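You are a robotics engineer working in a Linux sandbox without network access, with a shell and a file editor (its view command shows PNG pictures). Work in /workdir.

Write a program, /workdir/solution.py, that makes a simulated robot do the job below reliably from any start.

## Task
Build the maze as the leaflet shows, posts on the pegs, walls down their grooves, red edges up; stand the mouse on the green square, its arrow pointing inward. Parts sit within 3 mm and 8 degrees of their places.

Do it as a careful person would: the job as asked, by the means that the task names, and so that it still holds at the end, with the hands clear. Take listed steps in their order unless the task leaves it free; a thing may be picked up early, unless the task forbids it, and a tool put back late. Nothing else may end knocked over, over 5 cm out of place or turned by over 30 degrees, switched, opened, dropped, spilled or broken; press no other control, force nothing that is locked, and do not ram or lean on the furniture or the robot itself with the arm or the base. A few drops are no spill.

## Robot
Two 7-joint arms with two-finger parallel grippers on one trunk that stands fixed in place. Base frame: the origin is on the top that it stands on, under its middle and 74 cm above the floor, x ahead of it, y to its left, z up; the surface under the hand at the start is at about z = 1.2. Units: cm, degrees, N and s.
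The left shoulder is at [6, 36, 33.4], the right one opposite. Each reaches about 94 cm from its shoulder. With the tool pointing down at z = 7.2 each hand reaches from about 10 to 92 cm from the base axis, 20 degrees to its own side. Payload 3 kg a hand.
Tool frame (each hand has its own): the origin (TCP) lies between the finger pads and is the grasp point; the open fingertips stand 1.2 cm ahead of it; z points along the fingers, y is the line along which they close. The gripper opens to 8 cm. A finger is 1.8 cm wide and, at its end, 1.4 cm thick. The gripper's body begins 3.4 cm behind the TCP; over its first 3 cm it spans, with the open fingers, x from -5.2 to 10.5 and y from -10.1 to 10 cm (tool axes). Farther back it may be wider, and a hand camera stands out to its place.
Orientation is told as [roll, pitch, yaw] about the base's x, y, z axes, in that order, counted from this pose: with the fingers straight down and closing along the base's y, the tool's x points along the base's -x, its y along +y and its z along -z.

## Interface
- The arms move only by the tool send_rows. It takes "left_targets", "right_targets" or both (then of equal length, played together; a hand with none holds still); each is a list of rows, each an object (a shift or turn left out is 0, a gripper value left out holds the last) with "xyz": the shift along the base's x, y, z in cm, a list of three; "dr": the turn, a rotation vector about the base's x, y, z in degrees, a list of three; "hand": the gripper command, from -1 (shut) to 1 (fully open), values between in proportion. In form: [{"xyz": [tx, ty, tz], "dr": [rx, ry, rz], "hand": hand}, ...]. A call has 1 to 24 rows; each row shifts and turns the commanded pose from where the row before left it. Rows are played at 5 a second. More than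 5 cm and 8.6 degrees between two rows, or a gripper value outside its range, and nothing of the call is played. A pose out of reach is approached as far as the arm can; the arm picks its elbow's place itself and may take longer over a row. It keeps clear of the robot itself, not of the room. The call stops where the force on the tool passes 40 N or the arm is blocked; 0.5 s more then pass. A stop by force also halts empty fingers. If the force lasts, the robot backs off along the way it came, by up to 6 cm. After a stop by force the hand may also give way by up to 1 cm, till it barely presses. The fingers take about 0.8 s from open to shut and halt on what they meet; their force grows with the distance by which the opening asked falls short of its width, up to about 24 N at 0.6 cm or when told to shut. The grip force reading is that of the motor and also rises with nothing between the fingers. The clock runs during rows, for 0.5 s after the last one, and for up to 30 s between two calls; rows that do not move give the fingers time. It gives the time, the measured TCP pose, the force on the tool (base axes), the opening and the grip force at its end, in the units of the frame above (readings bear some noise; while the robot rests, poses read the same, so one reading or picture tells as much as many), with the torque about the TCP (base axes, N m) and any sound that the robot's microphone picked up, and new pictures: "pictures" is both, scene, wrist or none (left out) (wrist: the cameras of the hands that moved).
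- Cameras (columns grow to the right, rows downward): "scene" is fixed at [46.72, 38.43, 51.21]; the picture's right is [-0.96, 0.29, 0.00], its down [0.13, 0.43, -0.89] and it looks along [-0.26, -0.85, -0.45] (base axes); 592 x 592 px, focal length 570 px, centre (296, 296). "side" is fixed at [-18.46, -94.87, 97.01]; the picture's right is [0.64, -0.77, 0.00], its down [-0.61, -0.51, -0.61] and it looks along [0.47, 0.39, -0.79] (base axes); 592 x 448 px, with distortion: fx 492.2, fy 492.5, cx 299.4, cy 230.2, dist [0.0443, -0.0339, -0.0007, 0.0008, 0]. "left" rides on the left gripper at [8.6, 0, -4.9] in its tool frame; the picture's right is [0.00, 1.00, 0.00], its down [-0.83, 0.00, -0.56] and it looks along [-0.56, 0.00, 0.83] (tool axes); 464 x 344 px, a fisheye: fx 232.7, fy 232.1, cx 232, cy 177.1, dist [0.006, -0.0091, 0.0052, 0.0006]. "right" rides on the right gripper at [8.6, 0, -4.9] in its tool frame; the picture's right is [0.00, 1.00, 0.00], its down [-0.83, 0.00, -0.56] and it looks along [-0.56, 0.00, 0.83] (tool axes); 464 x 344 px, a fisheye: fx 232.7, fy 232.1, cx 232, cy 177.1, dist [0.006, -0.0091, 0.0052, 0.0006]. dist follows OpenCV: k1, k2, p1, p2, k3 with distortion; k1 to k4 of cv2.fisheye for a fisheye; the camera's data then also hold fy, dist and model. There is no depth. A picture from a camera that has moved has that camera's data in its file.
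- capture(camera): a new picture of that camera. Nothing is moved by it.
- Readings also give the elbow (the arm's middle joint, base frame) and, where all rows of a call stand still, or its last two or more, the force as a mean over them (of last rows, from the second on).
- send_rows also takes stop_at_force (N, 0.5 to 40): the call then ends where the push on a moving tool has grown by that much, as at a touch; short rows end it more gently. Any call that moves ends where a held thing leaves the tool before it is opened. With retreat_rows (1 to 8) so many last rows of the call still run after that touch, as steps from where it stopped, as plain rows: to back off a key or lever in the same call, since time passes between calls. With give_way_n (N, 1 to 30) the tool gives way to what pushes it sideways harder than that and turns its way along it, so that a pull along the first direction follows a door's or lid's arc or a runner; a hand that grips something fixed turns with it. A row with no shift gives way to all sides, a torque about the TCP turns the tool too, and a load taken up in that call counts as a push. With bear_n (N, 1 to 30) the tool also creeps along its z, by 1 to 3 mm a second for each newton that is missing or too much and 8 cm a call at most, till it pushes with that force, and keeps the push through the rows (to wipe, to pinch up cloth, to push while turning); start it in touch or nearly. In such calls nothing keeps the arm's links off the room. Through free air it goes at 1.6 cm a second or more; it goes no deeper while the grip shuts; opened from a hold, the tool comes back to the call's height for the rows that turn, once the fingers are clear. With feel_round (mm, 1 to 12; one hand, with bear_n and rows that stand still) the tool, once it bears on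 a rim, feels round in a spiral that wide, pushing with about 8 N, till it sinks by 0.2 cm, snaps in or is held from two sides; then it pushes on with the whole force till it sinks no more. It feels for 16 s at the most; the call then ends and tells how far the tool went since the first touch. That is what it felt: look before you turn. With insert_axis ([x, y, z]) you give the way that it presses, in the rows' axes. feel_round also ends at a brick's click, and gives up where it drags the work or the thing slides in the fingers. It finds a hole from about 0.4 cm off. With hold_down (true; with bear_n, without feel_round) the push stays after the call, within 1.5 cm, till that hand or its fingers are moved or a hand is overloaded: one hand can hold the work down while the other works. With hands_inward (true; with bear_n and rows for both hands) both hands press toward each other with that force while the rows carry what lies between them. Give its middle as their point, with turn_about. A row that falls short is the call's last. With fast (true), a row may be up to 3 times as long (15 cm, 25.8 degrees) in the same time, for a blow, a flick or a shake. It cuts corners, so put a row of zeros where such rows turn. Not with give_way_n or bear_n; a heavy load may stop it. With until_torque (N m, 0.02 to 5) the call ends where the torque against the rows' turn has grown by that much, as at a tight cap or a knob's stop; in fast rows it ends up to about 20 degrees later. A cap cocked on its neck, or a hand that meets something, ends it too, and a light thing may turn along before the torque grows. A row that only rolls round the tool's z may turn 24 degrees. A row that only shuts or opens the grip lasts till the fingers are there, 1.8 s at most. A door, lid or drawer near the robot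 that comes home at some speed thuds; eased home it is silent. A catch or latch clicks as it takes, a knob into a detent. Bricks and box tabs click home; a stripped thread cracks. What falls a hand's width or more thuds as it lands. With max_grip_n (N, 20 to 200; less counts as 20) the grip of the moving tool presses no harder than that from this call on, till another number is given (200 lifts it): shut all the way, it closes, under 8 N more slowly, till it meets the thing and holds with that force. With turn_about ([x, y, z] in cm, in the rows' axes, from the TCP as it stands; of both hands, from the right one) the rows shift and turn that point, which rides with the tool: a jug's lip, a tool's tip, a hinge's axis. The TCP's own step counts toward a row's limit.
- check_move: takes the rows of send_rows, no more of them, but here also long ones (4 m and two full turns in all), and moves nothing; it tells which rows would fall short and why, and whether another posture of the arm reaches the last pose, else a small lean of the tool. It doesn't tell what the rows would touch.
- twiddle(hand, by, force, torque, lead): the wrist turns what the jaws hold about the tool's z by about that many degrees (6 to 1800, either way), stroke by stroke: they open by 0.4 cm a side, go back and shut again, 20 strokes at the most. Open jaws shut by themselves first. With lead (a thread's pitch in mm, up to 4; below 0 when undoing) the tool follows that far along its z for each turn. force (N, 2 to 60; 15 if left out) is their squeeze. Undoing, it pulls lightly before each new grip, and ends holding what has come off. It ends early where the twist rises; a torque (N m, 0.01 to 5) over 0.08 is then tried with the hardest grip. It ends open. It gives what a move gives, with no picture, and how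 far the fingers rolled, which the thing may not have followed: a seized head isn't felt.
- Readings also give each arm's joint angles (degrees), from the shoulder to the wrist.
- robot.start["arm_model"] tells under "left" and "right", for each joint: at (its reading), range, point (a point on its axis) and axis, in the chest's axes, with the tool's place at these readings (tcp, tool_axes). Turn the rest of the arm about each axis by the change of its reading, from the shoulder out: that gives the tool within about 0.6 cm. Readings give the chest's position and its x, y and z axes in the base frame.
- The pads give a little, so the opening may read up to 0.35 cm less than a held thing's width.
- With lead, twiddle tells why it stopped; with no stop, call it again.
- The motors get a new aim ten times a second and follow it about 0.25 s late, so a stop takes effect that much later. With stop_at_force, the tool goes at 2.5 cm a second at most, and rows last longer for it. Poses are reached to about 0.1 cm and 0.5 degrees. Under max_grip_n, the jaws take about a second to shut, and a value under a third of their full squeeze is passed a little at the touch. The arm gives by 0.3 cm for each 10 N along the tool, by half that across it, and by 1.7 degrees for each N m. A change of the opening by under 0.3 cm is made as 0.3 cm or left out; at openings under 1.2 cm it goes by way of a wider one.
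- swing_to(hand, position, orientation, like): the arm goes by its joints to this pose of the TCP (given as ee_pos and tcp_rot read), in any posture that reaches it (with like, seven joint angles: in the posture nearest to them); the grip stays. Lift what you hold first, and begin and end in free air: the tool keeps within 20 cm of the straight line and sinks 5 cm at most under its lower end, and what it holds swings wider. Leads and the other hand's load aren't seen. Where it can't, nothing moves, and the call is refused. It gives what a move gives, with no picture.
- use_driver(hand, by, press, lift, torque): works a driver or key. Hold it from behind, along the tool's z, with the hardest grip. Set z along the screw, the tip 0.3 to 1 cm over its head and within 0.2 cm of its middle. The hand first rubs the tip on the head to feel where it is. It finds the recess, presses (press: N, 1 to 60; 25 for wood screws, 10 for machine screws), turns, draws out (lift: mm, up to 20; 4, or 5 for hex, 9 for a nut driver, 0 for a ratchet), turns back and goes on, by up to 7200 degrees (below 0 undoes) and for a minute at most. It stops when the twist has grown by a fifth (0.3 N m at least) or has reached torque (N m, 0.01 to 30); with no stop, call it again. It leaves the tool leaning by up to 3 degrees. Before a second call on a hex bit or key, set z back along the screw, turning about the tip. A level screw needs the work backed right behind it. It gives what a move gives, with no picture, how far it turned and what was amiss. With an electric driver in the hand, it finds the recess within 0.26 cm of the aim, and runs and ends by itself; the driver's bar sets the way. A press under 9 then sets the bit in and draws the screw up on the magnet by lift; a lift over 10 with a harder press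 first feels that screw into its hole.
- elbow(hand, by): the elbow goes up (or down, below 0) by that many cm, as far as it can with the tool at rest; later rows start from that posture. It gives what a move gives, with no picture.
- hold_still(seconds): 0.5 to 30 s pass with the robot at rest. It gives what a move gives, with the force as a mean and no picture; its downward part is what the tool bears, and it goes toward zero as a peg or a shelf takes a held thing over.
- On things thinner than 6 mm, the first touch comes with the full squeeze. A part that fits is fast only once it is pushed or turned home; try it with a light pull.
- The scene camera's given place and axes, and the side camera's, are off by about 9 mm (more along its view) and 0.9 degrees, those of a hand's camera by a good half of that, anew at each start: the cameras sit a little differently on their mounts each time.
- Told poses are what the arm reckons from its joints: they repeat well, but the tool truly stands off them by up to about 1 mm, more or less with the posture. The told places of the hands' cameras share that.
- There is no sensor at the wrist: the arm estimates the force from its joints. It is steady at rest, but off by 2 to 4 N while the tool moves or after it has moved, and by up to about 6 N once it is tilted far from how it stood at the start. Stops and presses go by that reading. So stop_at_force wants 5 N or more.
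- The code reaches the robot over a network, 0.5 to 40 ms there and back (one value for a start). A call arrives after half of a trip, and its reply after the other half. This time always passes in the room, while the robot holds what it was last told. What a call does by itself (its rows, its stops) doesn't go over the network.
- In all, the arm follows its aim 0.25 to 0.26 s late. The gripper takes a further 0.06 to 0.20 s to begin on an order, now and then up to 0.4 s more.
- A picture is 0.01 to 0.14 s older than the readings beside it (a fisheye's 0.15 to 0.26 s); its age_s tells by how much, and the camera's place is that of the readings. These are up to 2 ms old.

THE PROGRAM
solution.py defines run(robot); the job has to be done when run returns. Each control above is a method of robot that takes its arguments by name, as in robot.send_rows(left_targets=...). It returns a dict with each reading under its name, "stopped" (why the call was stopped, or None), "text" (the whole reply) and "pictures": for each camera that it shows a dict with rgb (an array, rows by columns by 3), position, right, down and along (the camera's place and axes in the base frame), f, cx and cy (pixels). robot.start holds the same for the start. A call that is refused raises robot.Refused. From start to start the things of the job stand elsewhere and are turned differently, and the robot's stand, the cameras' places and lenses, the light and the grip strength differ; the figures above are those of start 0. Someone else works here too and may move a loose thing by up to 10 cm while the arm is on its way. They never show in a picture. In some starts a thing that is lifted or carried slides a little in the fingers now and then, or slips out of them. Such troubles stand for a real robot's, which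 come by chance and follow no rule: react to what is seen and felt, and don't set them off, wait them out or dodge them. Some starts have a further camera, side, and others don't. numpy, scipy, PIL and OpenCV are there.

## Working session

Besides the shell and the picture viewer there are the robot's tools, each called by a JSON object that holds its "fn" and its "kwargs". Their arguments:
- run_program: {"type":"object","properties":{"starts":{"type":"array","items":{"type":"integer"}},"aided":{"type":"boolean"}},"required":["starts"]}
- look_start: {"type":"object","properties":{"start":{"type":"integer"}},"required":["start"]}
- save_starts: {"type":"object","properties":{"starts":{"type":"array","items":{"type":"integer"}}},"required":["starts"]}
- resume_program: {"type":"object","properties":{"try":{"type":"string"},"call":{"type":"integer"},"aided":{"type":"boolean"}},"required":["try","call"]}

Start 0 reads:
t: 0.0
left_ee_pos: [54.44, -10.36, 35.05]
left_tcp_rot: [0.0, 0.0, 0.1]
left_wrist_force: [0.0, 0.0, 0.0]
left_ft_torque: [0.0, 0.0, 0.0]
left_grip_width: 8.0
left_finger_force: 0.0
left_joint angles: [38.0, 21.5, 7.0, 86.7, -2.7, 72.0, 45.4]
left_elbow: [20.5, 23.39, 59.79]
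right_ee_pos: [41.09, -49.05, 36.4]
right_tcp_rot: [0.0, 0.0, 0.0]
right_wrist_force: [0.0, 0.0, 0.0]
right_ft_torque: [0.0, 0.0, 0.0]
right_grip_width: 8.0
right_finger_force: 0.1
right_joint angles: [-19.3, -32.3, -1.0, 145.3, -0.6, 67.0, -20.0]
right_elbow: [-3.38, -32.9, 64.5]
chest position: [0.01, -0.0, 33.4]
chest axes: [[1.0, 0.0004, 0.0], [-0.0004, 1.0, 0.0], [0.0, 0.0, 1.0]]
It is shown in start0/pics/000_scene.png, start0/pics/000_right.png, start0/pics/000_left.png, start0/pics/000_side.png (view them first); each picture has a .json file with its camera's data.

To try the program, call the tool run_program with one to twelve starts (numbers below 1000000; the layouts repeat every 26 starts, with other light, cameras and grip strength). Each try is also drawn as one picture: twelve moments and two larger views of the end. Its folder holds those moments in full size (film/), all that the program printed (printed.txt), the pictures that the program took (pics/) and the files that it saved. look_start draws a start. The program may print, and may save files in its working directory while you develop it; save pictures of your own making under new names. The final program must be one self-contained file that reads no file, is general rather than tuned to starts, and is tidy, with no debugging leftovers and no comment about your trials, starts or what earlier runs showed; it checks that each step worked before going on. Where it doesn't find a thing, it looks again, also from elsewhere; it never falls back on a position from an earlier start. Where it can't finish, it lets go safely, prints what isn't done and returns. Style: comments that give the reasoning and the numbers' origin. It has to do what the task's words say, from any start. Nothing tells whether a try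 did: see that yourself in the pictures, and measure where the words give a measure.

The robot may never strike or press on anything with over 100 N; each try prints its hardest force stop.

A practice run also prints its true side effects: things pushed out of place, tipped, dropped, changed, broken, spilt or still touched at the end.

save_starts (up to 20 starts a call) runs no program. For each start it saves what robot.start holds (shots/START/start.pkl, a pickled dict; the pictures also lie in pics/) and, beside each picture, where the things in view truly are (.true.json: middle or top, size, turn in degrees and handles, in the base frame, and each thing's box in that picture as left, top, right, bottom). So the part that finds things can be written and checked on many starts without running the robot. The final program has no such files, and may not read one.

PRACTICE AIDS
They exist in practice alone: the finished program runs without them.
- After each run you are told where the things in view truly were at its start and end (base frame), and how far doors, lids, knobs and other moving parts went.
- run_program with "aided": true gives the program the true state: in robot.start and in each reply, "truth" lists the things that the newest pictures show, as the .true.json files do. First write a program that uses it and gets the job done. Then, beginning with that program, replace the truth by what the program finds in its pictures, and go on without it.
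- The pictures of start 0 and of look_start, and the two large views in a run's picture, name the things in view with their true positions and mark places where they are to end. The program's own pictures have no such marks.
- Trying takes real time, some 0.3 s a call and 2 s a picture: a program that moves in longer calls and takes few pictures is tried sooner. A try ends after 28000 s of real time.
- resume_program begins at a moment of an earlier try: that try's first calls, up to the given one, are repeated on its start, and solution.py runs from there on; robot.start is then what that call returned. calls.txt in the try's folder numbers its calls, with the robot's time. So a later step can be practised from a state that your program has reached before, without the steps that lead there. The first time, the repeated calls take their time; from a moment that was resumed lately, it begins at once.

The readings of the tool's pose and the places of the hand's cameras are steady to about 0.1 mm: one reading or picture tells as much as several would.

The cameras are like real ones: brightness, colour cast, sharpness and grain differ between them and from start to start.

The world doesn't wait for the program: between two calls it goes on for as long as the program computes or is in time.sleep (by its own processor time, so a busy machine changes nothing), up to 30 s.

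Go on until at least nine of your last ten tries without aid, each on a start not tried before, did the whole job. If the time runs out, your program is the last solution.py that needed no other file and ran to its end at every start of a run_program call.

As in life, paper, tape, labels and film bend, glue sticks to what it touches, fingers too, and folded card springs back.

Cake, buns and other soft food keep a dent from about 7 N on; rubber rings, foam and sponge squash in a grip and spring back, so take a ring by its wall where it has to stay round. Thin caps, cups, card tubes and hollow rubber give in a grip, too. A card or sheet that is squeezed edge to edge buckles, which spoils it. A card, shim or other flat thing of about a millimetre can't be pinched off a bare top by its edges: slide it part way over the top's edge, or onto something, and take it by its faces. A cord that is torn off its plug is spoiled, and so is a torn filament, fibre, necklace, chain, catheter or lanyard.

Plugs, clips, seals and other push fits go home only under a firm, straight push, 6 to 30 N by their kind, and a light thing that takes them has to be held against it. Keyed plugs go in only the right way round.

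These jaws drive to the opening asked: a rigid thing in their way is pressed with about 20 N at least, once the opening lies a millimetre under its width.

```bash
cd /workdir && ls -laR . | head -60 && cat start0/pics/*.json | head -150; nproc; free -g; python3 -c "import cv2, scipy, numpy; print(cv2.__version__, scipy.__version__, numpy.__version__)"
```

```text
.:
total 16
drwxr-xr-x  4 agent agent 4096 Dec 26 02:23 .
drwxr-xr-x 22 root  root  4096 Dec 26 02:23 ..
drwxr-xr-x  2 agent agent 4096 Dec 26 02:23 pics
drwxr-xr-x  3 agent agent 4096 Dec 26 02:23 start0

./pics:
total 8
drwxr-xr-x 2 agent agent 4096 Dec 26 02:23 .
drwxr-xr-x 4 agent agent 4096 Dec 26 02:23 ..

./start0:
total 12
drwxr-xr-x 3 agent agent 4096 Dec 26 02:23 .
drwxr-xr-x 4 agent agent 4096 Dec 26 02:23 ..
drwxr-xr-x 2 agent agent 4096 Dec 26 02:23 pics

./start0/pics:
total 1280
drwxr-xr-x 2 agent agent   4096 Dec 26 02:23 .
drwxr-xr-x 3 agent agent   4096 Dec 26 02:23 ..
-rw-r--r-- 1 agent agent    269 Jan  1  1970 000_left.json
-rw-r--r-- 1 agent agent 210841 Jan  1  1970 000_left.png
-rw-r--r-- 1 agent agent    266 Jan  1  1970 000_right.json
-rw-r--r-- 1 agent agent 211481 Jan  1  1970 000_right.png
-rw-r--r-- 1 agent agent    193 Jan  1  1970 000_scene.json
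-rw-r--r-- 1 agent agent 441381 Jan  1  1970 000_scene.png
-rw-r--r-- 1 agent agent    274 Jan  1  1970 000_side.json
-rw-r--r-- 1 agent agent 416971 Jan  1  1970 000_side.png
{"position": [45.91, -10.45, 39.93], "right": [-0.0015, 1.0, -0.0002], "down": [0.8275, 0.0013, 0.5615], "along": [0.5615, 0.0007, -0.8275], "f": 232.7, "cx": 232.0, "cy": 177.1, "fy": 232.1, "dist": [0.006, -0.0091, 0.0052, 0.0006], "model": "fisheye", "age_s": 0.261}{"position": [32.5, -49.14, 41.25], "right": [-0.0009, 1.0, 0.0004], "down": [0.8277, 0.0006, 0.5611], "along": [0.5611, 0.0009, -0.8277], "f": 232.7, "cx": 232.0, "cy": 177.1, "fy": 232.1, "dist": [0.006, -0.0091, 0.0052, 0.0006], "model": "fisheye", "age_s": 0.24}{"position": [46.72, 38.43, 51.21], "right": [-0.956, 0.2935, 0.0], "down": [0.1323, 0.4309, -0.8926], "along": [-0.262, -0.8533, -0.4508], "f": 569.8, "cx": 296.0, "cy": 296.0, "age_s": 0.111}{"position": [-18.46, -94.87, 97.01], "right": [0.6436, -0.7654, 0.0], "down": [-0.607, -0.5104, -0.6091], "along": [0.4662, 0.392, -0.7931], "f": 492.2, "cx": 299.4, "cy": 230.2, "fy": 492.5, "dist": [0.0443, -0.0339, -0.0007, 0.0008, 0], "model": "radial", "age_s": 0.117}2
               total        used        free      shared  buff/cache   available
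Mem:               3           0           3           0           0           3
Swap:              0           0           0
4.12.0 1.16.1 2.3.5
```

View /workdir/start0/pics/000_scene.png

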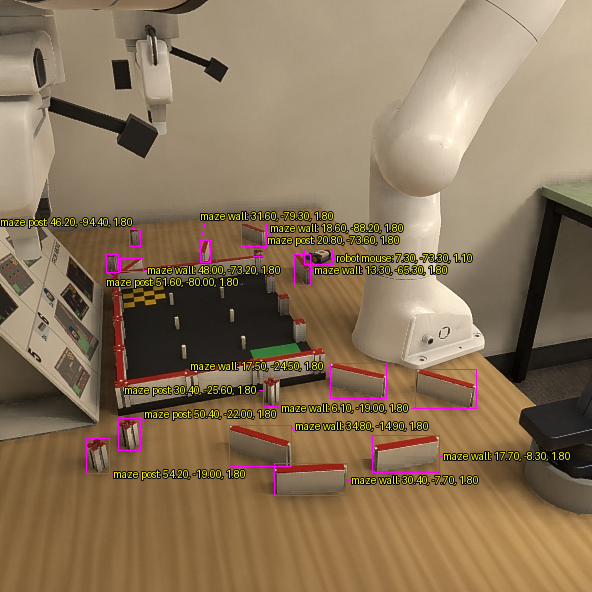

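View /workdir/start0/pics/000_right.png

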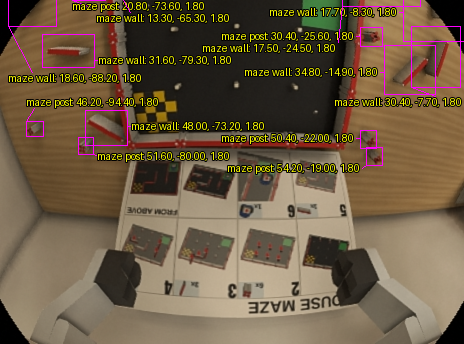

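View /workdir/start0/pics/000_left.png

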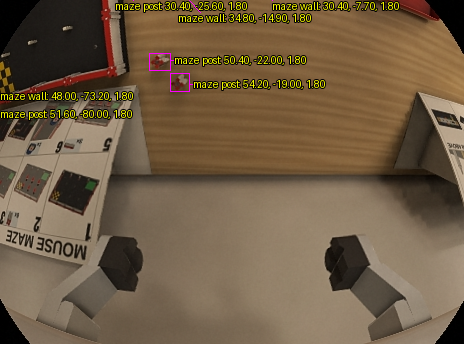

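View /workdir/start0/pics/000_side.png

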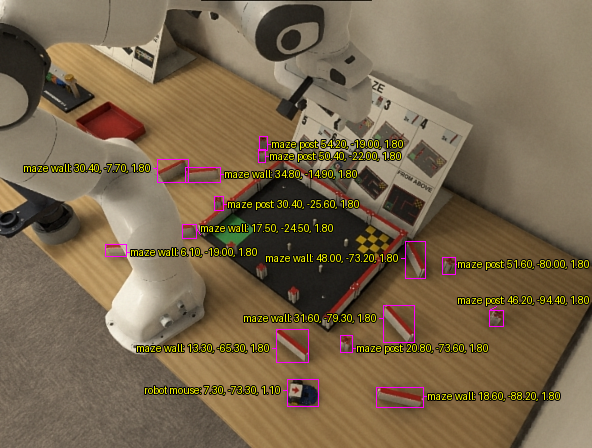

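{"fn": "save_starts", "kwargs": {"starts": [0,1,2,3,4,5,6,7,8,9,10,11,12,13,14,15,16,17,18,19]}}

```text
shots/0: start.pkl, pics/000_scene.true.json, pics/000_right.true.json, pics/000_left.true.json, pics/000_side.true.json
shots/1: start.pkl, pics/000_scene.true.json, pics/000_right.true.json, pics/000_left.true.json, pics/000_side.true.json
shots/2: start.pkl, pics/000_scene.true.json, pics/000_right.true.json, pics/000_left.true.json, pics/000_side.true.json
shots/3: start.pkl, pics/000_scene.true.json, pics/000_right.true.json, pics/000_left.true.json, pics/000_side.true.json
shots/4: start.pkl, pics/000_scene.true.json, pics/000_right.true.json, pics/000_left.true.json, pics/000_side.true.json
shots/5: start.pkl, pics/000_scene.true.json, pics/000_right.true.json, pics/000_left.true.json, pics/000_side.true.json
shots/6: start.pkl, pics/000_scene.true.json, pics/000_right.true.json, pics/000_left.true.json, pics/000_side.true.json
shots/7: start.pkl, pics/000_scene.true.json, pics/000_right.true.json, pics/000_left.true.json, pics/000_side.true.json
shots/8: start.pkl, pics/000_scene.true.json, pics/000_right.true.json, pics/000_left.true.json, pics/000_side.true.json
shots/9: start.pkl, pics/000_scene.true.json, pics/000_right.true.json, pics/000_left.true.json, pics/000_side.true.json
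shots/10: start.pkl, pics/000_scene.true.json, pics/000_right.true.json, pics/000_left.true.json, pics/000_side.true.json
shots/11: start.pkl, pics/000_scene.true.json, pics/000_right.true.json, pics/000_left.true.json, pics/000_side.true.json
shots/12: start.pkl, pics/000_scene.true.json, pics/000_right.true.json, pics/000_left.true.json, pics/000_side.true.json
shots/13: start.pkl, pics/000_scene.true.json, pics/000_right.true.json, pics/000_left.true.json, pics/000_side.true.json
shots/14: start.pkl, pics/000_scene.true.json, pics/000_right.true.json, pics/000_left.true.json, pics/000_side.true.json
shots/15: start.pkl, pics/000_scene.true.json, pics/000_right.true.json, pics/000_left.true.json, pics/000_side.true.json
shots/16: start.pkl, pics/000_scene.true.json, pics/000_right.true.json, pics/000_left.true.json, pics/000_side.true.json
shots/17: start.pkl, pics/000_scene.true.json, pics/000_right.true.json, pics/000_left.true.json, pics/000_side.true.json
shots/18: start.pkl, pics/000_scene.true.json, pics/000_right.true.json, pics/000_left.true.json, pics/000_side.true.json
shots/19: start.pkl, pics/000_scene.true.json, pics/000_right.true.json, pics/000_left.true.json, pics/000_side.true.json
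```

{"fn": "look_start", "kwargs": {"start": 1}}

```text
t: 0.0
left_ee_pos: [58.43, -8.28, 33.21]
left_tcp_rot: [0.0, 0.1, 0.1]
left_wrist_force: [0.0, 0.0, 0.0]
left_ft_torque: [0.0, 0.0, 0.0]
left_grip_width: 7.99
left_finger_force: 0.1
left_joint angles: [38.8, 25.1, 1.8, 83.8, -0.8, 71.2, 40.7]
left_elbow: [22.1, 22.71, 58.5]
right_ee_pos: [6.89, -77.98, 35.46]
right_tcp_rot: [0.0, 0.0, 0.0]
right_wrist_force: [0.0, 0.0, 0.0]
right_ft_torque: [0.0, 0.0, 0.0]
right_grip_width: 7.99
right_finger_force: 0.0
right_joint angles: [-85.6, -23.3, -3.0, 139.4, -1.3, 63.9, -87.7]
right_elbow: [5.2, -31.08, 65.71]
chest position: [-0.0, 0.0, 33.39]
chest axes: [[1.0, 0.0004, 0.0], [-0.0004, 1.0, 0.0], [0.0, 0.0, 1.0]]
pictures: runs/002_start1/pics/000_scene.png, runs/002_start1/pics/000_right.png, runs/002_start1/pics/000_left.png, runs/002_start1/pics/000_side.png
```

```bash
cd /workdir && ls shots/0 shots/0/pics && cat shots/0/pics/000_side.true.json && echo && python3 -c "
import pickle
s=pickle.load(open('shots/0/start.pkl','rb'))
for k,v in s.items():
    if k=='pictures':
        for c,p in v.items(): print(c,{a:(b if a!='rgb' else b.shape) for a,b in p.items()})
    else: print(k, ':', v)
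"
```

```text
shots/0:
pics
start.pkl

shots/0/pics:
000_left.json
000_left.png
000_left.true.json
000_right.json
000_right.png
000_right.true.json
000_scene.json
000_scene.png
000_scene.true.json
000_side.json
000_side.png
000_side.true.json
{"time_s": 0.0, "things": [{"name": "maze post", "centre": [51.6, -80.0, 1.8], "size": [1.6, 1.6, 3.6], "yaw": -19.0, "tilt": 0, "foot_top_z": [0.0, 3.6], "box": [442, 257, 455, 274]}, {"name": "maze post", "centre": [30.4, -25.6, 1.8], "size": [1.6, 1.6, 3.6], "yaw": -57.0, "tilt": 0, "foot_top_z": [0.0, 3.6], "box": [214, 196, 223, 210]}, {"name": "maze post", "centre": [20.8, -73.6, 1.8], "size": [1.6, 1.6, 3.6], "yaw": 103.0, "tilt": 0, "foot_top_z": [0.0, 3.6], "box": [340, 335, 352, 352]}, {"name": "maze post", "centre": [54.2, -19.0, 1.8], "size": [1.6, 1.6, 3.6], "yaw": 35.0, "tilt": 0, "foot_top_z": [0.0, 3.6], "box": [259, 136, 267, 150]}, {"name": "maze post", "centre": [46.2, -94.4, 1.8], "size": [1.6, 1.6, 3.6], "yaw": 18.0, "tilt": 0, "foot_top_z": [0.0, 3.6], "box": [489, 310, 503, 326]}, {"name": "maze post", "centre": [50.4, -22.0, 1.8], "size": [1.6, 1.6, 3.6], "yaw": 39.0, "tilt": 0, "foot_top_z": [0.0, 3.6], "box": [258, 149, 265, 162]}, {"name": "maze wall", "centre": [6.1, -19.0, 1.8], "size": [8.5, 1.0, 3.6], "yaw": 135.0, "tilt": 0, "foot_top_z": [0.0, 3.6], "box": [105, 244, 126, 256]}, {"name": "maze wall", "centre": [48.0, -73.2, 1.8], "size": [8.5, 1.0, 3.6], "yaw": 56.0, "tilt": 0, "foot_top_z": [0.0, 3.6], "box": [405, 241, 425, 278]}, {"name": "maze wall", "centre": [17.7, -8.3, 1.8], "size": [8.5, 1.0, 3.6], "yaw": -4.0, "tilt": 0, "foot_top_z": [0.0, 3.6]}, {"name": "maze wall", "centre": [13.3, -65.3, 1.8], "size": [8.5, 1.0, 3.6], "yaw": 90.0, "tilt": 0, "foot_top_z": [0.0, 3.6], "box": [276, 329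, 308, 362]}, {"name": "maze wall", "centre": [17.5, -24.5, 1.8], "size": [8.5, 1.0, 3.6], "yaw": 141.0, "tilt": 0, "foot_top_z": [0.0, 3.6], "box": [182, 224, 196, 238]}, {"name": "maze wall", "centre": [18.6, -88.2, 1.8], "size": [8.5, 1.0, 3.6], "yaw": -62.0, "tilt": 0, "foot_top_z": [0.0, 3.6], "box": [376, 387, 423, 407]}, {"name": "maze wall", "centre": [30.4, -7.7, 1.8], "size": [8.5, 1.0, 3.6], "yaw": -13.0, "tilt": 0, "foot_top_z": [0.0, 3.6], "box": [157, 159, 188, 182]}, {"name": "maze wall", "centre": [31.6, -79.3, 1.8], "size": [8.5, 1.0, 3.6], "yaw": -105.0, "tilt": 0, "foot_top_z": [0.0, 3.6], "box": [383, 305, 414, 342]}, {"name": "maze wall", "centre": [34.8, -14.9, 1.8], "size": [8.5, 1.0, 3.6], "yaw": 140.0, "tilt": 0, "foot_top_z": [0.0, 3.6], "box": [185, 167, 220, 182]}, {"name": "robot mouse", "centre": [7.3, -73.3, 1.1], "size": [4.6, 5.7, 2.1], "yaw": -149.0, "tilt": 0, "foot_top_z": [0.0, 2.1], "box": [287, 379, 318, 406]}]}
stopped : None
text : t: 0.0
left_ee_pos: [54.44, -10.36, 35.05]
left_tcp_rot: [0.0, 0.0, 0.1]
left_wrist_force: [0.0, 0.0, 0.0]
left_ft_torque: [0.0, 0.0, 0.0]
left_grip_width: 8.0
left_finger_force: 0.0
left_joint angles: [38.0, 21.5, 7.0, 86.7, -2.7, 72.0, 45.4]
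left_elbow: [20.5, 23.39, 59.79]
right_ee_pos: [41.09, -49.05, 36.4]
right_tcp_rot: [0.0, 0.0, 0.0]
right_wrist_force: [0.0, 0.0, 0.0]
right_ft_torque: [0.0, 0.0, 0.0]
right_grip_width: 8.0
right_finger_force: 0.1
right_joint angles: [-19.3, -32.3, -1.0, 145.3, -0.6, 67.0, -20.0]
right_elbow: [-3.38, -32.9, 64.5]
chest position: [0.01, -0.0, 33.4]
chest axes: [[1.0, 0.0004, 0.0], [-0.0004, 1.0, 0.0], [0.0, 0.0, 1.0]]
t : 0.0
left_ee_pos : [54.44, -10.36, 35.05]
left_tcp_rot : [0.0, 0.0, 0.1]
left_wrist_force : [0.0, 0.0, 0.0]
left_ft_torque : [0.0, 0.0, 0.0]
left_grip_width : 8.0
left_finger_force : 0.0
left_joint angles : [38.0, 21.5, 7.0, 86.7, -2.7, 72.0, 45.4]
left_elbow : [20.5, 23.39, 59.79]
right_ee_pos : [41.09, -49.05, 36.4]
right_tcp_rot : [0.0, 0.0, 0.0]
right_wrist_force : [0.0, 0.0, 0.0]
right_ft_torque : [0.0, 0.0, 0.0]
right_grip_width : 8.0
right_finger_force : 0.1
right_joint angles : [-19.3, -32.3, -1.0, 145.3, -0.6, 67.0, -20.0]
right_elbow : [-3.38, -32.9, 64.5]
chest position : [0.01, -0.0, 33.4]
chest axes : [[1.0, 0.0004, 0.0], [-0.0004, 1.0, 0.0], [0.0, 0.0, 1.0]]
scene {'position': array([46.72, 38.43, 51.21]), 'right': array([-0.956 ,  0.2935,  0.    ]), 'down': array([ 0.1323,  0.4309, -0.8926]), 'along': array([-0.262 , -0.8533, -0.4508]), 'f': 569.8, 'cx': 296.0, 'cy': 296.0, 'age_s': 0.111, 'rgb': (592, 592, 3)}
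right {'position': array([ 32.5 , -49.14,  41.25]), 'right': array([-9.e-04,  1.e+00,  4.e-04]), 'down': array([8.277e-01, 6.000e-04, 5.611e-01]), 'along': array([ 0.5611,  0.0009, -0.8277]), 'f': 232.7, 'cx': 232.0, 'cy': 177.1, 'fy': 232.1, 'dist': array([ 0.006 , -0.0091,  0.0052,  0.0006]), 'model': 'fisheye', 'age_s': 0.24, 'rgb': (344, 464, 3)}
left {'position': array([ 45.91, -10.45,  39.93]), 'right': array([-1.5e-03,  1.0e+00, -2.0e-04]), 'down': array([0.8275, 0.0013, 0.5615]), 'along': array([ 5.615e-01,  7.000e-04, -8.275e-01]), 'f': 232.7, 'cx': 232.0, 'cy': 177.1, 'fy': 232.1, 'dist': array([ 0.006 , -0.0091,  0.0052,  0.0006]), 'model': 'fisheye', 'age_s': 0.261, 'rgb': (344, 464, 3)}
side {'position': array([-18.46, -94.87,  97.01]), 'right': array([ 0.6436, -0.7654,  0.    ]), 'down': array([-0.607 , -0.5104, -0.6091]), 'along': array([ 0.4662,  0.392 , -0.7931]), 'f': 492.2, 'cx': 299.4, 'cy': 230.2, 'fy': 492.5, 'dist': array([ 0.0443, -0.0339, -0.0007,  0.0008,  0.    ]), 'model': 'radial', 'age_s': 0.117, 'rgb': (448, 592, 3)}
arm_model : {'left': {'at': [37.99, 21.48, 6.99, 86.69, -2.7, 71.95, 45.37], 'range': [[-164.0, 164.0], [-99.0, 99.0], [-164.0, 164.0], [6.0, 174.0], [-164.0, 164.0], [-33.0, 179.0], [-209.0, 119.0]], 'point': [[6.0, 36.0, 0.0], [6.0, 36.0, 0.0], [15.12, 28.88, 29.41], [20.51, 23.4, 26.41], [48.25, -4.12, 22.37], [48.25, -4.12, 22.37], [54.44, -10.38, 11.68]], 'axis': [[0.0, 0.0, -1.0], [0.6156, 0.7881, 0.0], [-0.2886, 0.2254, -0.9305], [0.7002, 0.7125, -0.0446], [-0.6686, 0.6763, 0.3092], [0.7113, 0.7029, 0.0003], [-0.0006, 0.0002, 1.0]], 'slides': [False, False, False, False, False, False, False], 'tcp': [54.44, -10.38, 1.68], 'tool_axes': [[-1.0, -0.0006, -0.0006], [-0.0006, 1.0, -0.0002], [0.0006, -0.0002, -1.0]]}, 'right':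 {'at': [-19.31, -32.35, -1.03, 145.34, -0.59, 67.0, -19.96], 'range': [[-164.0, 164.0], [-99.0, 99.0], [-164.0, 164.0], [6.0, 174.0], [-164.0, 164.0], [-33.0, 179.0], [-209.0, 119.0]], 'point': [[6.0, -36.0, 0.0], [6.0, -36.0, 0.0], [-9.96, -30.41, 26.7], [-3.43, -32.85, 31.11], [32.8, -46.09, 23.7], [32.8, -46.09, 23.7], [41.07, -49.1, 13.0]], 'axis': [[0.0, 0.0, 1.0], [0.3307, 0.9437, 0.0], [-0.505, 0.1769, 0.8448], [0.345, 0.9385, 0.0096], [0.8653, -0.3141, -0.3907], [0.3412, 0.94, 0.0001], [0.0, 0.0001, -1.0]], 'slides': [False, False, False, False, False, False, False], 'tcp': [41.07, -49.1, 3.0], 'tool_axes': [[-1.0, -0.0001, 0.0], [-0.0001, 1.0, 0.0001], [0.0, 0.0001, -1.0]]}}
```

View /workdir/runs/002_start1/pics/000_scene.png

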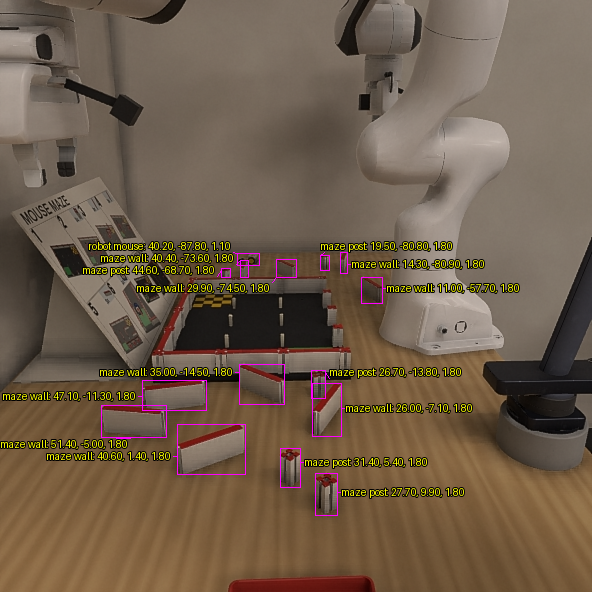

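View /workdir/runs/002_start1/pics/000_side.png

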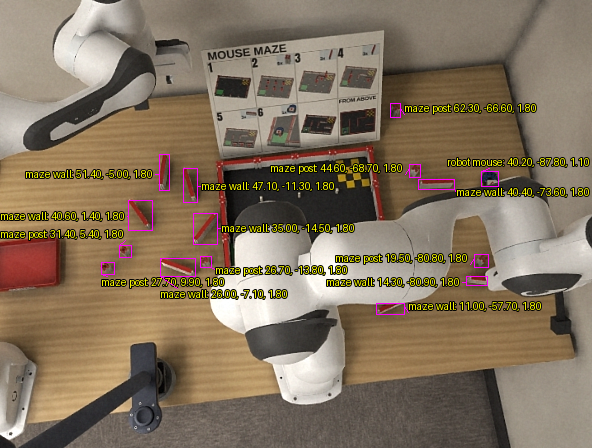

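{"fn": "save_starts", "kwargs": {"starts": [20,21,22,23,24,25]}}

```text
shots/20: start.pkl, pics/000_scene.true.json, pics/000_right.true.json, pics/000_left.true.json, pics/000_side.true.json
shots/21: start.pkl, pics/000_scene.true.json, pics/000_right.true.json, pics/000_left.true.json, pics/000_side.true.json
shots/22: start.pkl, pics/000_scene.true.json, pics/000_right.true.json, pics/000_left.true.json, pics/000_side.true.json
shots/23: start.pkl, pics/000_scene.true.json, pics/000_right.true.json, pics/000_left.true.json, pics/000_side.true.json
shots/24: start.pkl, pics/000_scene.true.json, pics/000_right.true.json, pics/000_left.true.json, pics/000_side.true.json
shots/25: start.pkl, pics/000_scene.true.json, pics/000_right.true.json, pics/000_left.true.json, pics/000_side.true.json
```

```bash
cd /workdir && mkdir -p dev view && cat > dev/montage.py <<'E'
import pickle, numpy as np, cv2, json, glob
from PIL import Image
for cam in ['scene','side','right','left']:
    ims=[]
    for i in range(26):
        s=pickle.load(open(f'shots/{i}/start.pkl','rb'))
        if cam in s['pictures']:
            im=s['pictures'][cam]['rgb'].copy()
            cv2.putText(im,str(i),(5,25),cv2.FONT_HERSHEY_SIMPLEX,0.9,(255,255,0),2)
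            ims.append(im)
    print(cam,len(ims),set(x.shape for x in ims))
    for k in range(0,len(ims),9):
        sub=ims[k:k+9]
        h=max(x.shape[0] for x in sub); w=max(x.shape[1] for x in sub)
        M=np.zeros((h*3,w*3,3),np.uint8)
        for j,x in enumerate(sub):
            M[(j//3)*h:(j//3)*h+x.shape[0],(j%3)*w:(j%3)*w+x.shape[1]]=x
        Image.fromarray(M).save(f'view/m_{cam}_{k//9}.png')
for i in range(26):
    s=pickle.load(open(f'shots/{i}/start.pkl','rb'))
    T={}
    for f in glob.glob(f'shots/{i}/pics/*.true.json'):
        for t in json.load(open(f))['things']:
            T[(t['name'],tuple(t['centre']))]=t
    names=[k[0] for k in T]
    P=np.array([k[1] for k in T])
    print(i,{n:names.count(n) for n in set(names)},P.min(0),P.max(0),s['left_ee_pos'],s['right_ee_pos'],s['chest position'],s['arm_model']['right']['point'][0], set(tuple(t['size']) for t in T.values()), set(t['tilt'] for t in T.values()))
E
python3 dev/montage.py
```

```text
scene 26 {(592, 592, 3)}
side 26 {(448, 592, 3)}
right 26 {(344, 464, 3)}
left 26 {(344, 464, 3)}
0 {'maze wall': 9, 'robot mouse': 1, 'maze post': 6} [  6.1 -94.4   1.1] [54.2 -7.7  1.8] [54.44, -10.36, 35.05] [41.09, -49.05, 36.4] [0.01, -0.0, 33.4] [6.0, -36.0, 0.0] {(4.6, 5.7, 2.1), (1.6, 1.6, 3.6), (8.5, 1.0, 3.6)} {0}
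1 {'maze wall': 9, 'robot mouse': 1, 'maze post': 6} [ 11.  -87.8   1.1] [62.3  9.9  1.8] [58.43, -8.28, 33.21] [6.89, -77.98, 35.46] [-0.0, 0.0, 33.39] [6.0, -36.0, 0.0] {(4.6, 5.7, 2.1), (1.6, 1.6, 3.6), (8.5, 1.0, 3.6)} {0}
2 {'maze wall': 9, 'robot mouse': 1, 'maze post': 6} [  8.7 -71.4   1.1] [49.4 12.8  1.8] [57.85, -11.38, 25.73] [19.24, -75.87, 25.66] [-0.01, -0.0, 33.39] [6.0, -36.0, 0.0] {(4.6, 5.7, 2.1), (1.6, 1.6, 3.6), (8.5, 1.0, 3.6)} {0}
3 {'maze wall': 9, 'robot mouse': 1, 'maze post': 6} [ 13.1 -86.3   1.1] [64.6  5.9  1.8] [55.49, -7.75, 32.54] [38.65, -53.54, 36.07] [0.01, -0.01, 33.39] [6.0, -36.0, 0.0] {(4.6, 5.7, 2.1), (1.6, 1.6, 3.6), (8.5, 1.0, 3.6)} {0}
4 {'maze wall': 9, 'robot mouse': 1, 'maze post': 6} [ 14.7 -66.2   1.1] [57.9 24.4  1.8] [53.24, -1.18, 35.45] [47.93, -49.94, 26.35] [-0.01, 0.01, 33.4] [6.0, -36.0, 0.0] {(4.6, 5.7, 2.1), (1.6, 1.6, 3.6), (8.5, 1.0, 3.6)} {0}
5 {'maze wall': 9, 'robot mouse': 1, 'maze post': 6} [  5.7 -75.7   1.1] [59.4 12.6  1.8] [56.12, -0.75, 31.57] [40.17, -50.14, 30.2] [0.0, 0.01, 33.4] [6.0, -36.0, 0.0] {(4.6, 5.7, 2.1), (1.6, 1.6, 3.6), (8.5, 1.0, 3.6)} {0}
6 {'maze wall': 9, 'robot mouse': 1, 'maze post': 6} [  7.3 -47.6   1.1] [55.9 38.8  1.8] [58.05, 22.95, 33.55] [55.34, -22.38, 29.45] [0.0, 0.0, 33.4] [6.0, -36.0, 0.0] {(4.6, 5.7, 2.1), (1.6, 1.6, 3.6), (8.5, 1.0, 3.6)} {0}
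7 {'maze wall': 9, 'robot mouse': 1, 'maze post': 6} [  9.5 -74.5   1.1] [56.3 15.8  1.8] [64.72, -8.07, 27.18] [34.8, -43.99, 35.44] [-0.0, 0.0, 33.41] [6.0, -36.0, 0.0] {(4.6, 5.7, 2.1), (1.6, 1.6, 3.6), (8.5, 1.0, 3.6)} {0}
8 {'maze wall': 9, 'robot mouse': 1, 'maze post': 6} [  4.  -84.4   1.1] [60.8  5.9  1.8] [58.8, -9.63, 31.36] [19.24, -75.82, 26.73] [-0.01, 0.01, 33.41] [6.0, -36.0, 0.0] {(4.6, 5.7, 2.1), (1.6, 1.6, 3.6), (8.5, 1.0, 3.6)} {0}
9 {'maze wall': 9, 'robot mouse': 1, 'maze post': 6} [ 12.3 -43.6   1.1] [64.4 49.3  1.8] [52.48, 32.34, 32.38] [60.26, -9.13, 31.99] [-0.01, 0.01, 33.39] [6.0, -36.0, 0.0] {(4.6, 5.7, 2.1), (1.6, 1.6, 3.6), (8.5, 1.0, 3.6)} {0}
10 {'maze wall': 9, 'robot mouse': 1, 'maze post': 6} [  9.5 -87.5   1.1] [60.8 -3.6  1.8] [59.18, -4.72, 34.53] [6.91, -77.96, 32.31] [0.01, 0.01, 33.42] [6.0, -36.0, 0.0] {(4.6, 5.7, 2.1), (1.6, 1.6, 3.6), (8.5, 1.0, 3.6)} {0}
11 {'maze wall': 9, 'robot mouse': 1, 'maze post': 6} [ 11.1 -44.1   1.1] [57.1 37.2  1.8] [60.02, 26.42, 34.39] [62.36, -22.78, 26.27] [-0.0, -0.01, 33.39] [6.0, -36.0, 0.0] {(4.6, 5.7, 2.1), (1.6, 1.6, 3.6), (8.5, 1.0, 3.6)} {0}
12 {'maze wall': 9, 'robot mouse': 1, 'maze post': 6} [  9.1 -68.9   1.1] [58.5 11.9  1.8] [53.2, -6.02, 30.86] [40.43, -53.65, 26.53] [-0.03, -0.01, 33.39] [6.0, -36.0, 0.0] {(4.6, 5.7, 2.1), (1.6, 1.6, 3.6), (8.5, 1.0, 3.6)} {0}
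13 {'maze wall': 9, 'robot mouse': 1, 'maze post': 6} [  8.8 -66.1   1.1] [56.8 24.3  1.8] [57.26, -10.73, 35.74] [45.35, -53.02, 33.05] [-0.01, 0.01, 33.38] [6.0, -36.0, 0.0] {(4.6, 5.7, 2.1), (1.6, 1.6, 3.6), (8.5, 1.0, 3.6)} {0}
14 {'maze wall': 9, 'robot mouse': 1, 'maze post': 6} [  6.3 -88.    1.1] [55.1  4.1  1.8] [58.35, -6.98, 30.86] [6.84, -77.95, 30.91] [0.01, -0.0, 33.41] [6.0, -36.0, 0.0] {(4.6, 5.7, 2.1), (1.6, 1.6, 3.6), (8.5, 1.0, 3.6)} {0}
15 {'maze wall': 9, 'robot mouse': 1, 'maze post': 6} [  8.8 -79.3   1.1] [59.3 16.2  1.8] [53.17, -4.09, 30.83] [30.7, -44.77, 32.1] [-0.0, -0.01, 33.4] [6.0, -36.0, 0.0] {(4.6, 5.7, 2.1), (1.6, 1.6, 3.6), (8.5, 1.0, 3.6)} {0}
16 {'maze wall': 9, 'robot mouse': 1, 'maze post': 6} [  6.5 -45.5   1.1] [56.1 42.9  1.8] [55.29, 27.8, 29.84] [69.43, -35.97, 29.82] [-0.0, -0.01, 33.4] [6.0, -36.0, 0.0] {(4.6, 5.7, 2.1), (1.6, 1.6, 3.6), (8.5, 1.0, 3.6)} {0}
17 {'maze wall': 9, 'robot mouse': 1, 'maze post': 6} [  8.9 -68.7   1.1] [57.8 27.1  1.8] [54.28, -7.18, 36.38] [57.33, -36.01, 24.09] [0.0, -0.0, 33.41] [6.0, -36.0, 0.0] {(4.6, 5.7, 2.1), (1.6, 1.6, 3.6), (8.5, 1.0, 3.6)} {0}
18 {'maze wall': 9, 'robot mouse': 1, 'maze post': 6} [  4.9 -95.4   1.1] [54.  -1.1  1.8] [54.92, -10.83, 30.97] [6.95, -77.96, 32.32] [0.01, -0.0, 33.41] [6.0, -36.0, 0.0] {(4.6, 5.7, 2.1), (1.6, 1.6, 3.6), (8.5, 1.0, 3.6)} {0}
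19 {'maze wall': 9, 'robot mouse': 1, 'maze post': 6} [  4.  -76.4   1.1] [51.3 17.2  1.8] [53.01, -3.58, 28.81] [6.87, -77.99, 34.72] [0.01, 0.0, 33.41] [6.0, -36.0, 0.0] {(4.6, 5.7, 2.1), (1.6, 1.6, 3.6), (8.5, 1.0, 3.6)} {0}
20 {'maze wall': 9, 'robot mouse': 1, 'maze post': 6} [  9.2 -84.    1.1] [56.  10.6  1.8] [52.94, -9.4, 30.12] [39.75, -41.38, 34.49] [0.02, 0.01, 33.39] [6.0, -36.0, 0.0] {(4.6, 5.7, 2.1), (1.6, 1.6, 3.6), (8.5, 1.0, 3.6)} {0}
21 {'maze wall': 9, 'robot mouse': 1, 'maze post': 6} [  6.3 -84.3   1.1] [60.  -9.3  1.8] [62.55, -8.4, 27.53] [6.92, -77.97, 25.78] [0.01, 0.01, 33.4] [6.0, -36.0, 0.0] {(4.6, 5.7, 2.1), (1.6, 1.6, 3.6), (8.5, 1.0, 3.6)} {0}
22 {'maze wall': 9, 'robot mouse': 1, 'maze post': 6} [  2.9 -71.6   1.1] [58.7 13.6  1.8] [55.63, -6.41, 35.0] [40.82, -50.79, 33.81] [-0.01, -0.0, 33.41] [6.0, -36.0, 0.0] {(4.6, 5.7, 2.1), (1.6, 1.6, 3.6), (8.5, 1.0, 3.6)} {0}
23 {'maze wall': 9, 'robot mouse': 1, 'maze post': 6} [  8.4 -39.7   1.1] [58.1 43.3  1.8] [57.47, 39.67, 33.3] [60.64, -13.17, 29.41] [0.01, -0.01, 33.4] [6.0, -36.0, 0.0] {(4.6, 5.7, 2.1), (1.6, 1.6, 3.6), (8.5, 1.0, 3.6)} {0}
24 {'maze wall': 9, 'robot mouse': 1, 'maze post': 6} [ 10.9 -83.7   1.1] [65.2  6.   1.8] [48.5, -1.44, 36.08] [40.79, -50.91, 36.45] [-0.01, -0.01, 33.42] [6.0, -36.0, 0.0] {(4.6, 5.7, 2.1), (1.6, 1.6, 3.6), (8.5, 1.0, 3.6)} {0}
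25 {'maze wall': 9, 'robot mouse': 1, 'maze post': 6} [  7.3 -58.    1.1] [53.9 25.2  1.8] [62.64, -7.51, 26.63] [39.88, -35.35, 29.28] [-0.02, -0.0, 33.4] [6.0, -36.0, 0.0] {(4.6, 5.7, 2.1), (1.6, 1.6, 3.6), (8.5, 1.0, 3.6)} {0}
```

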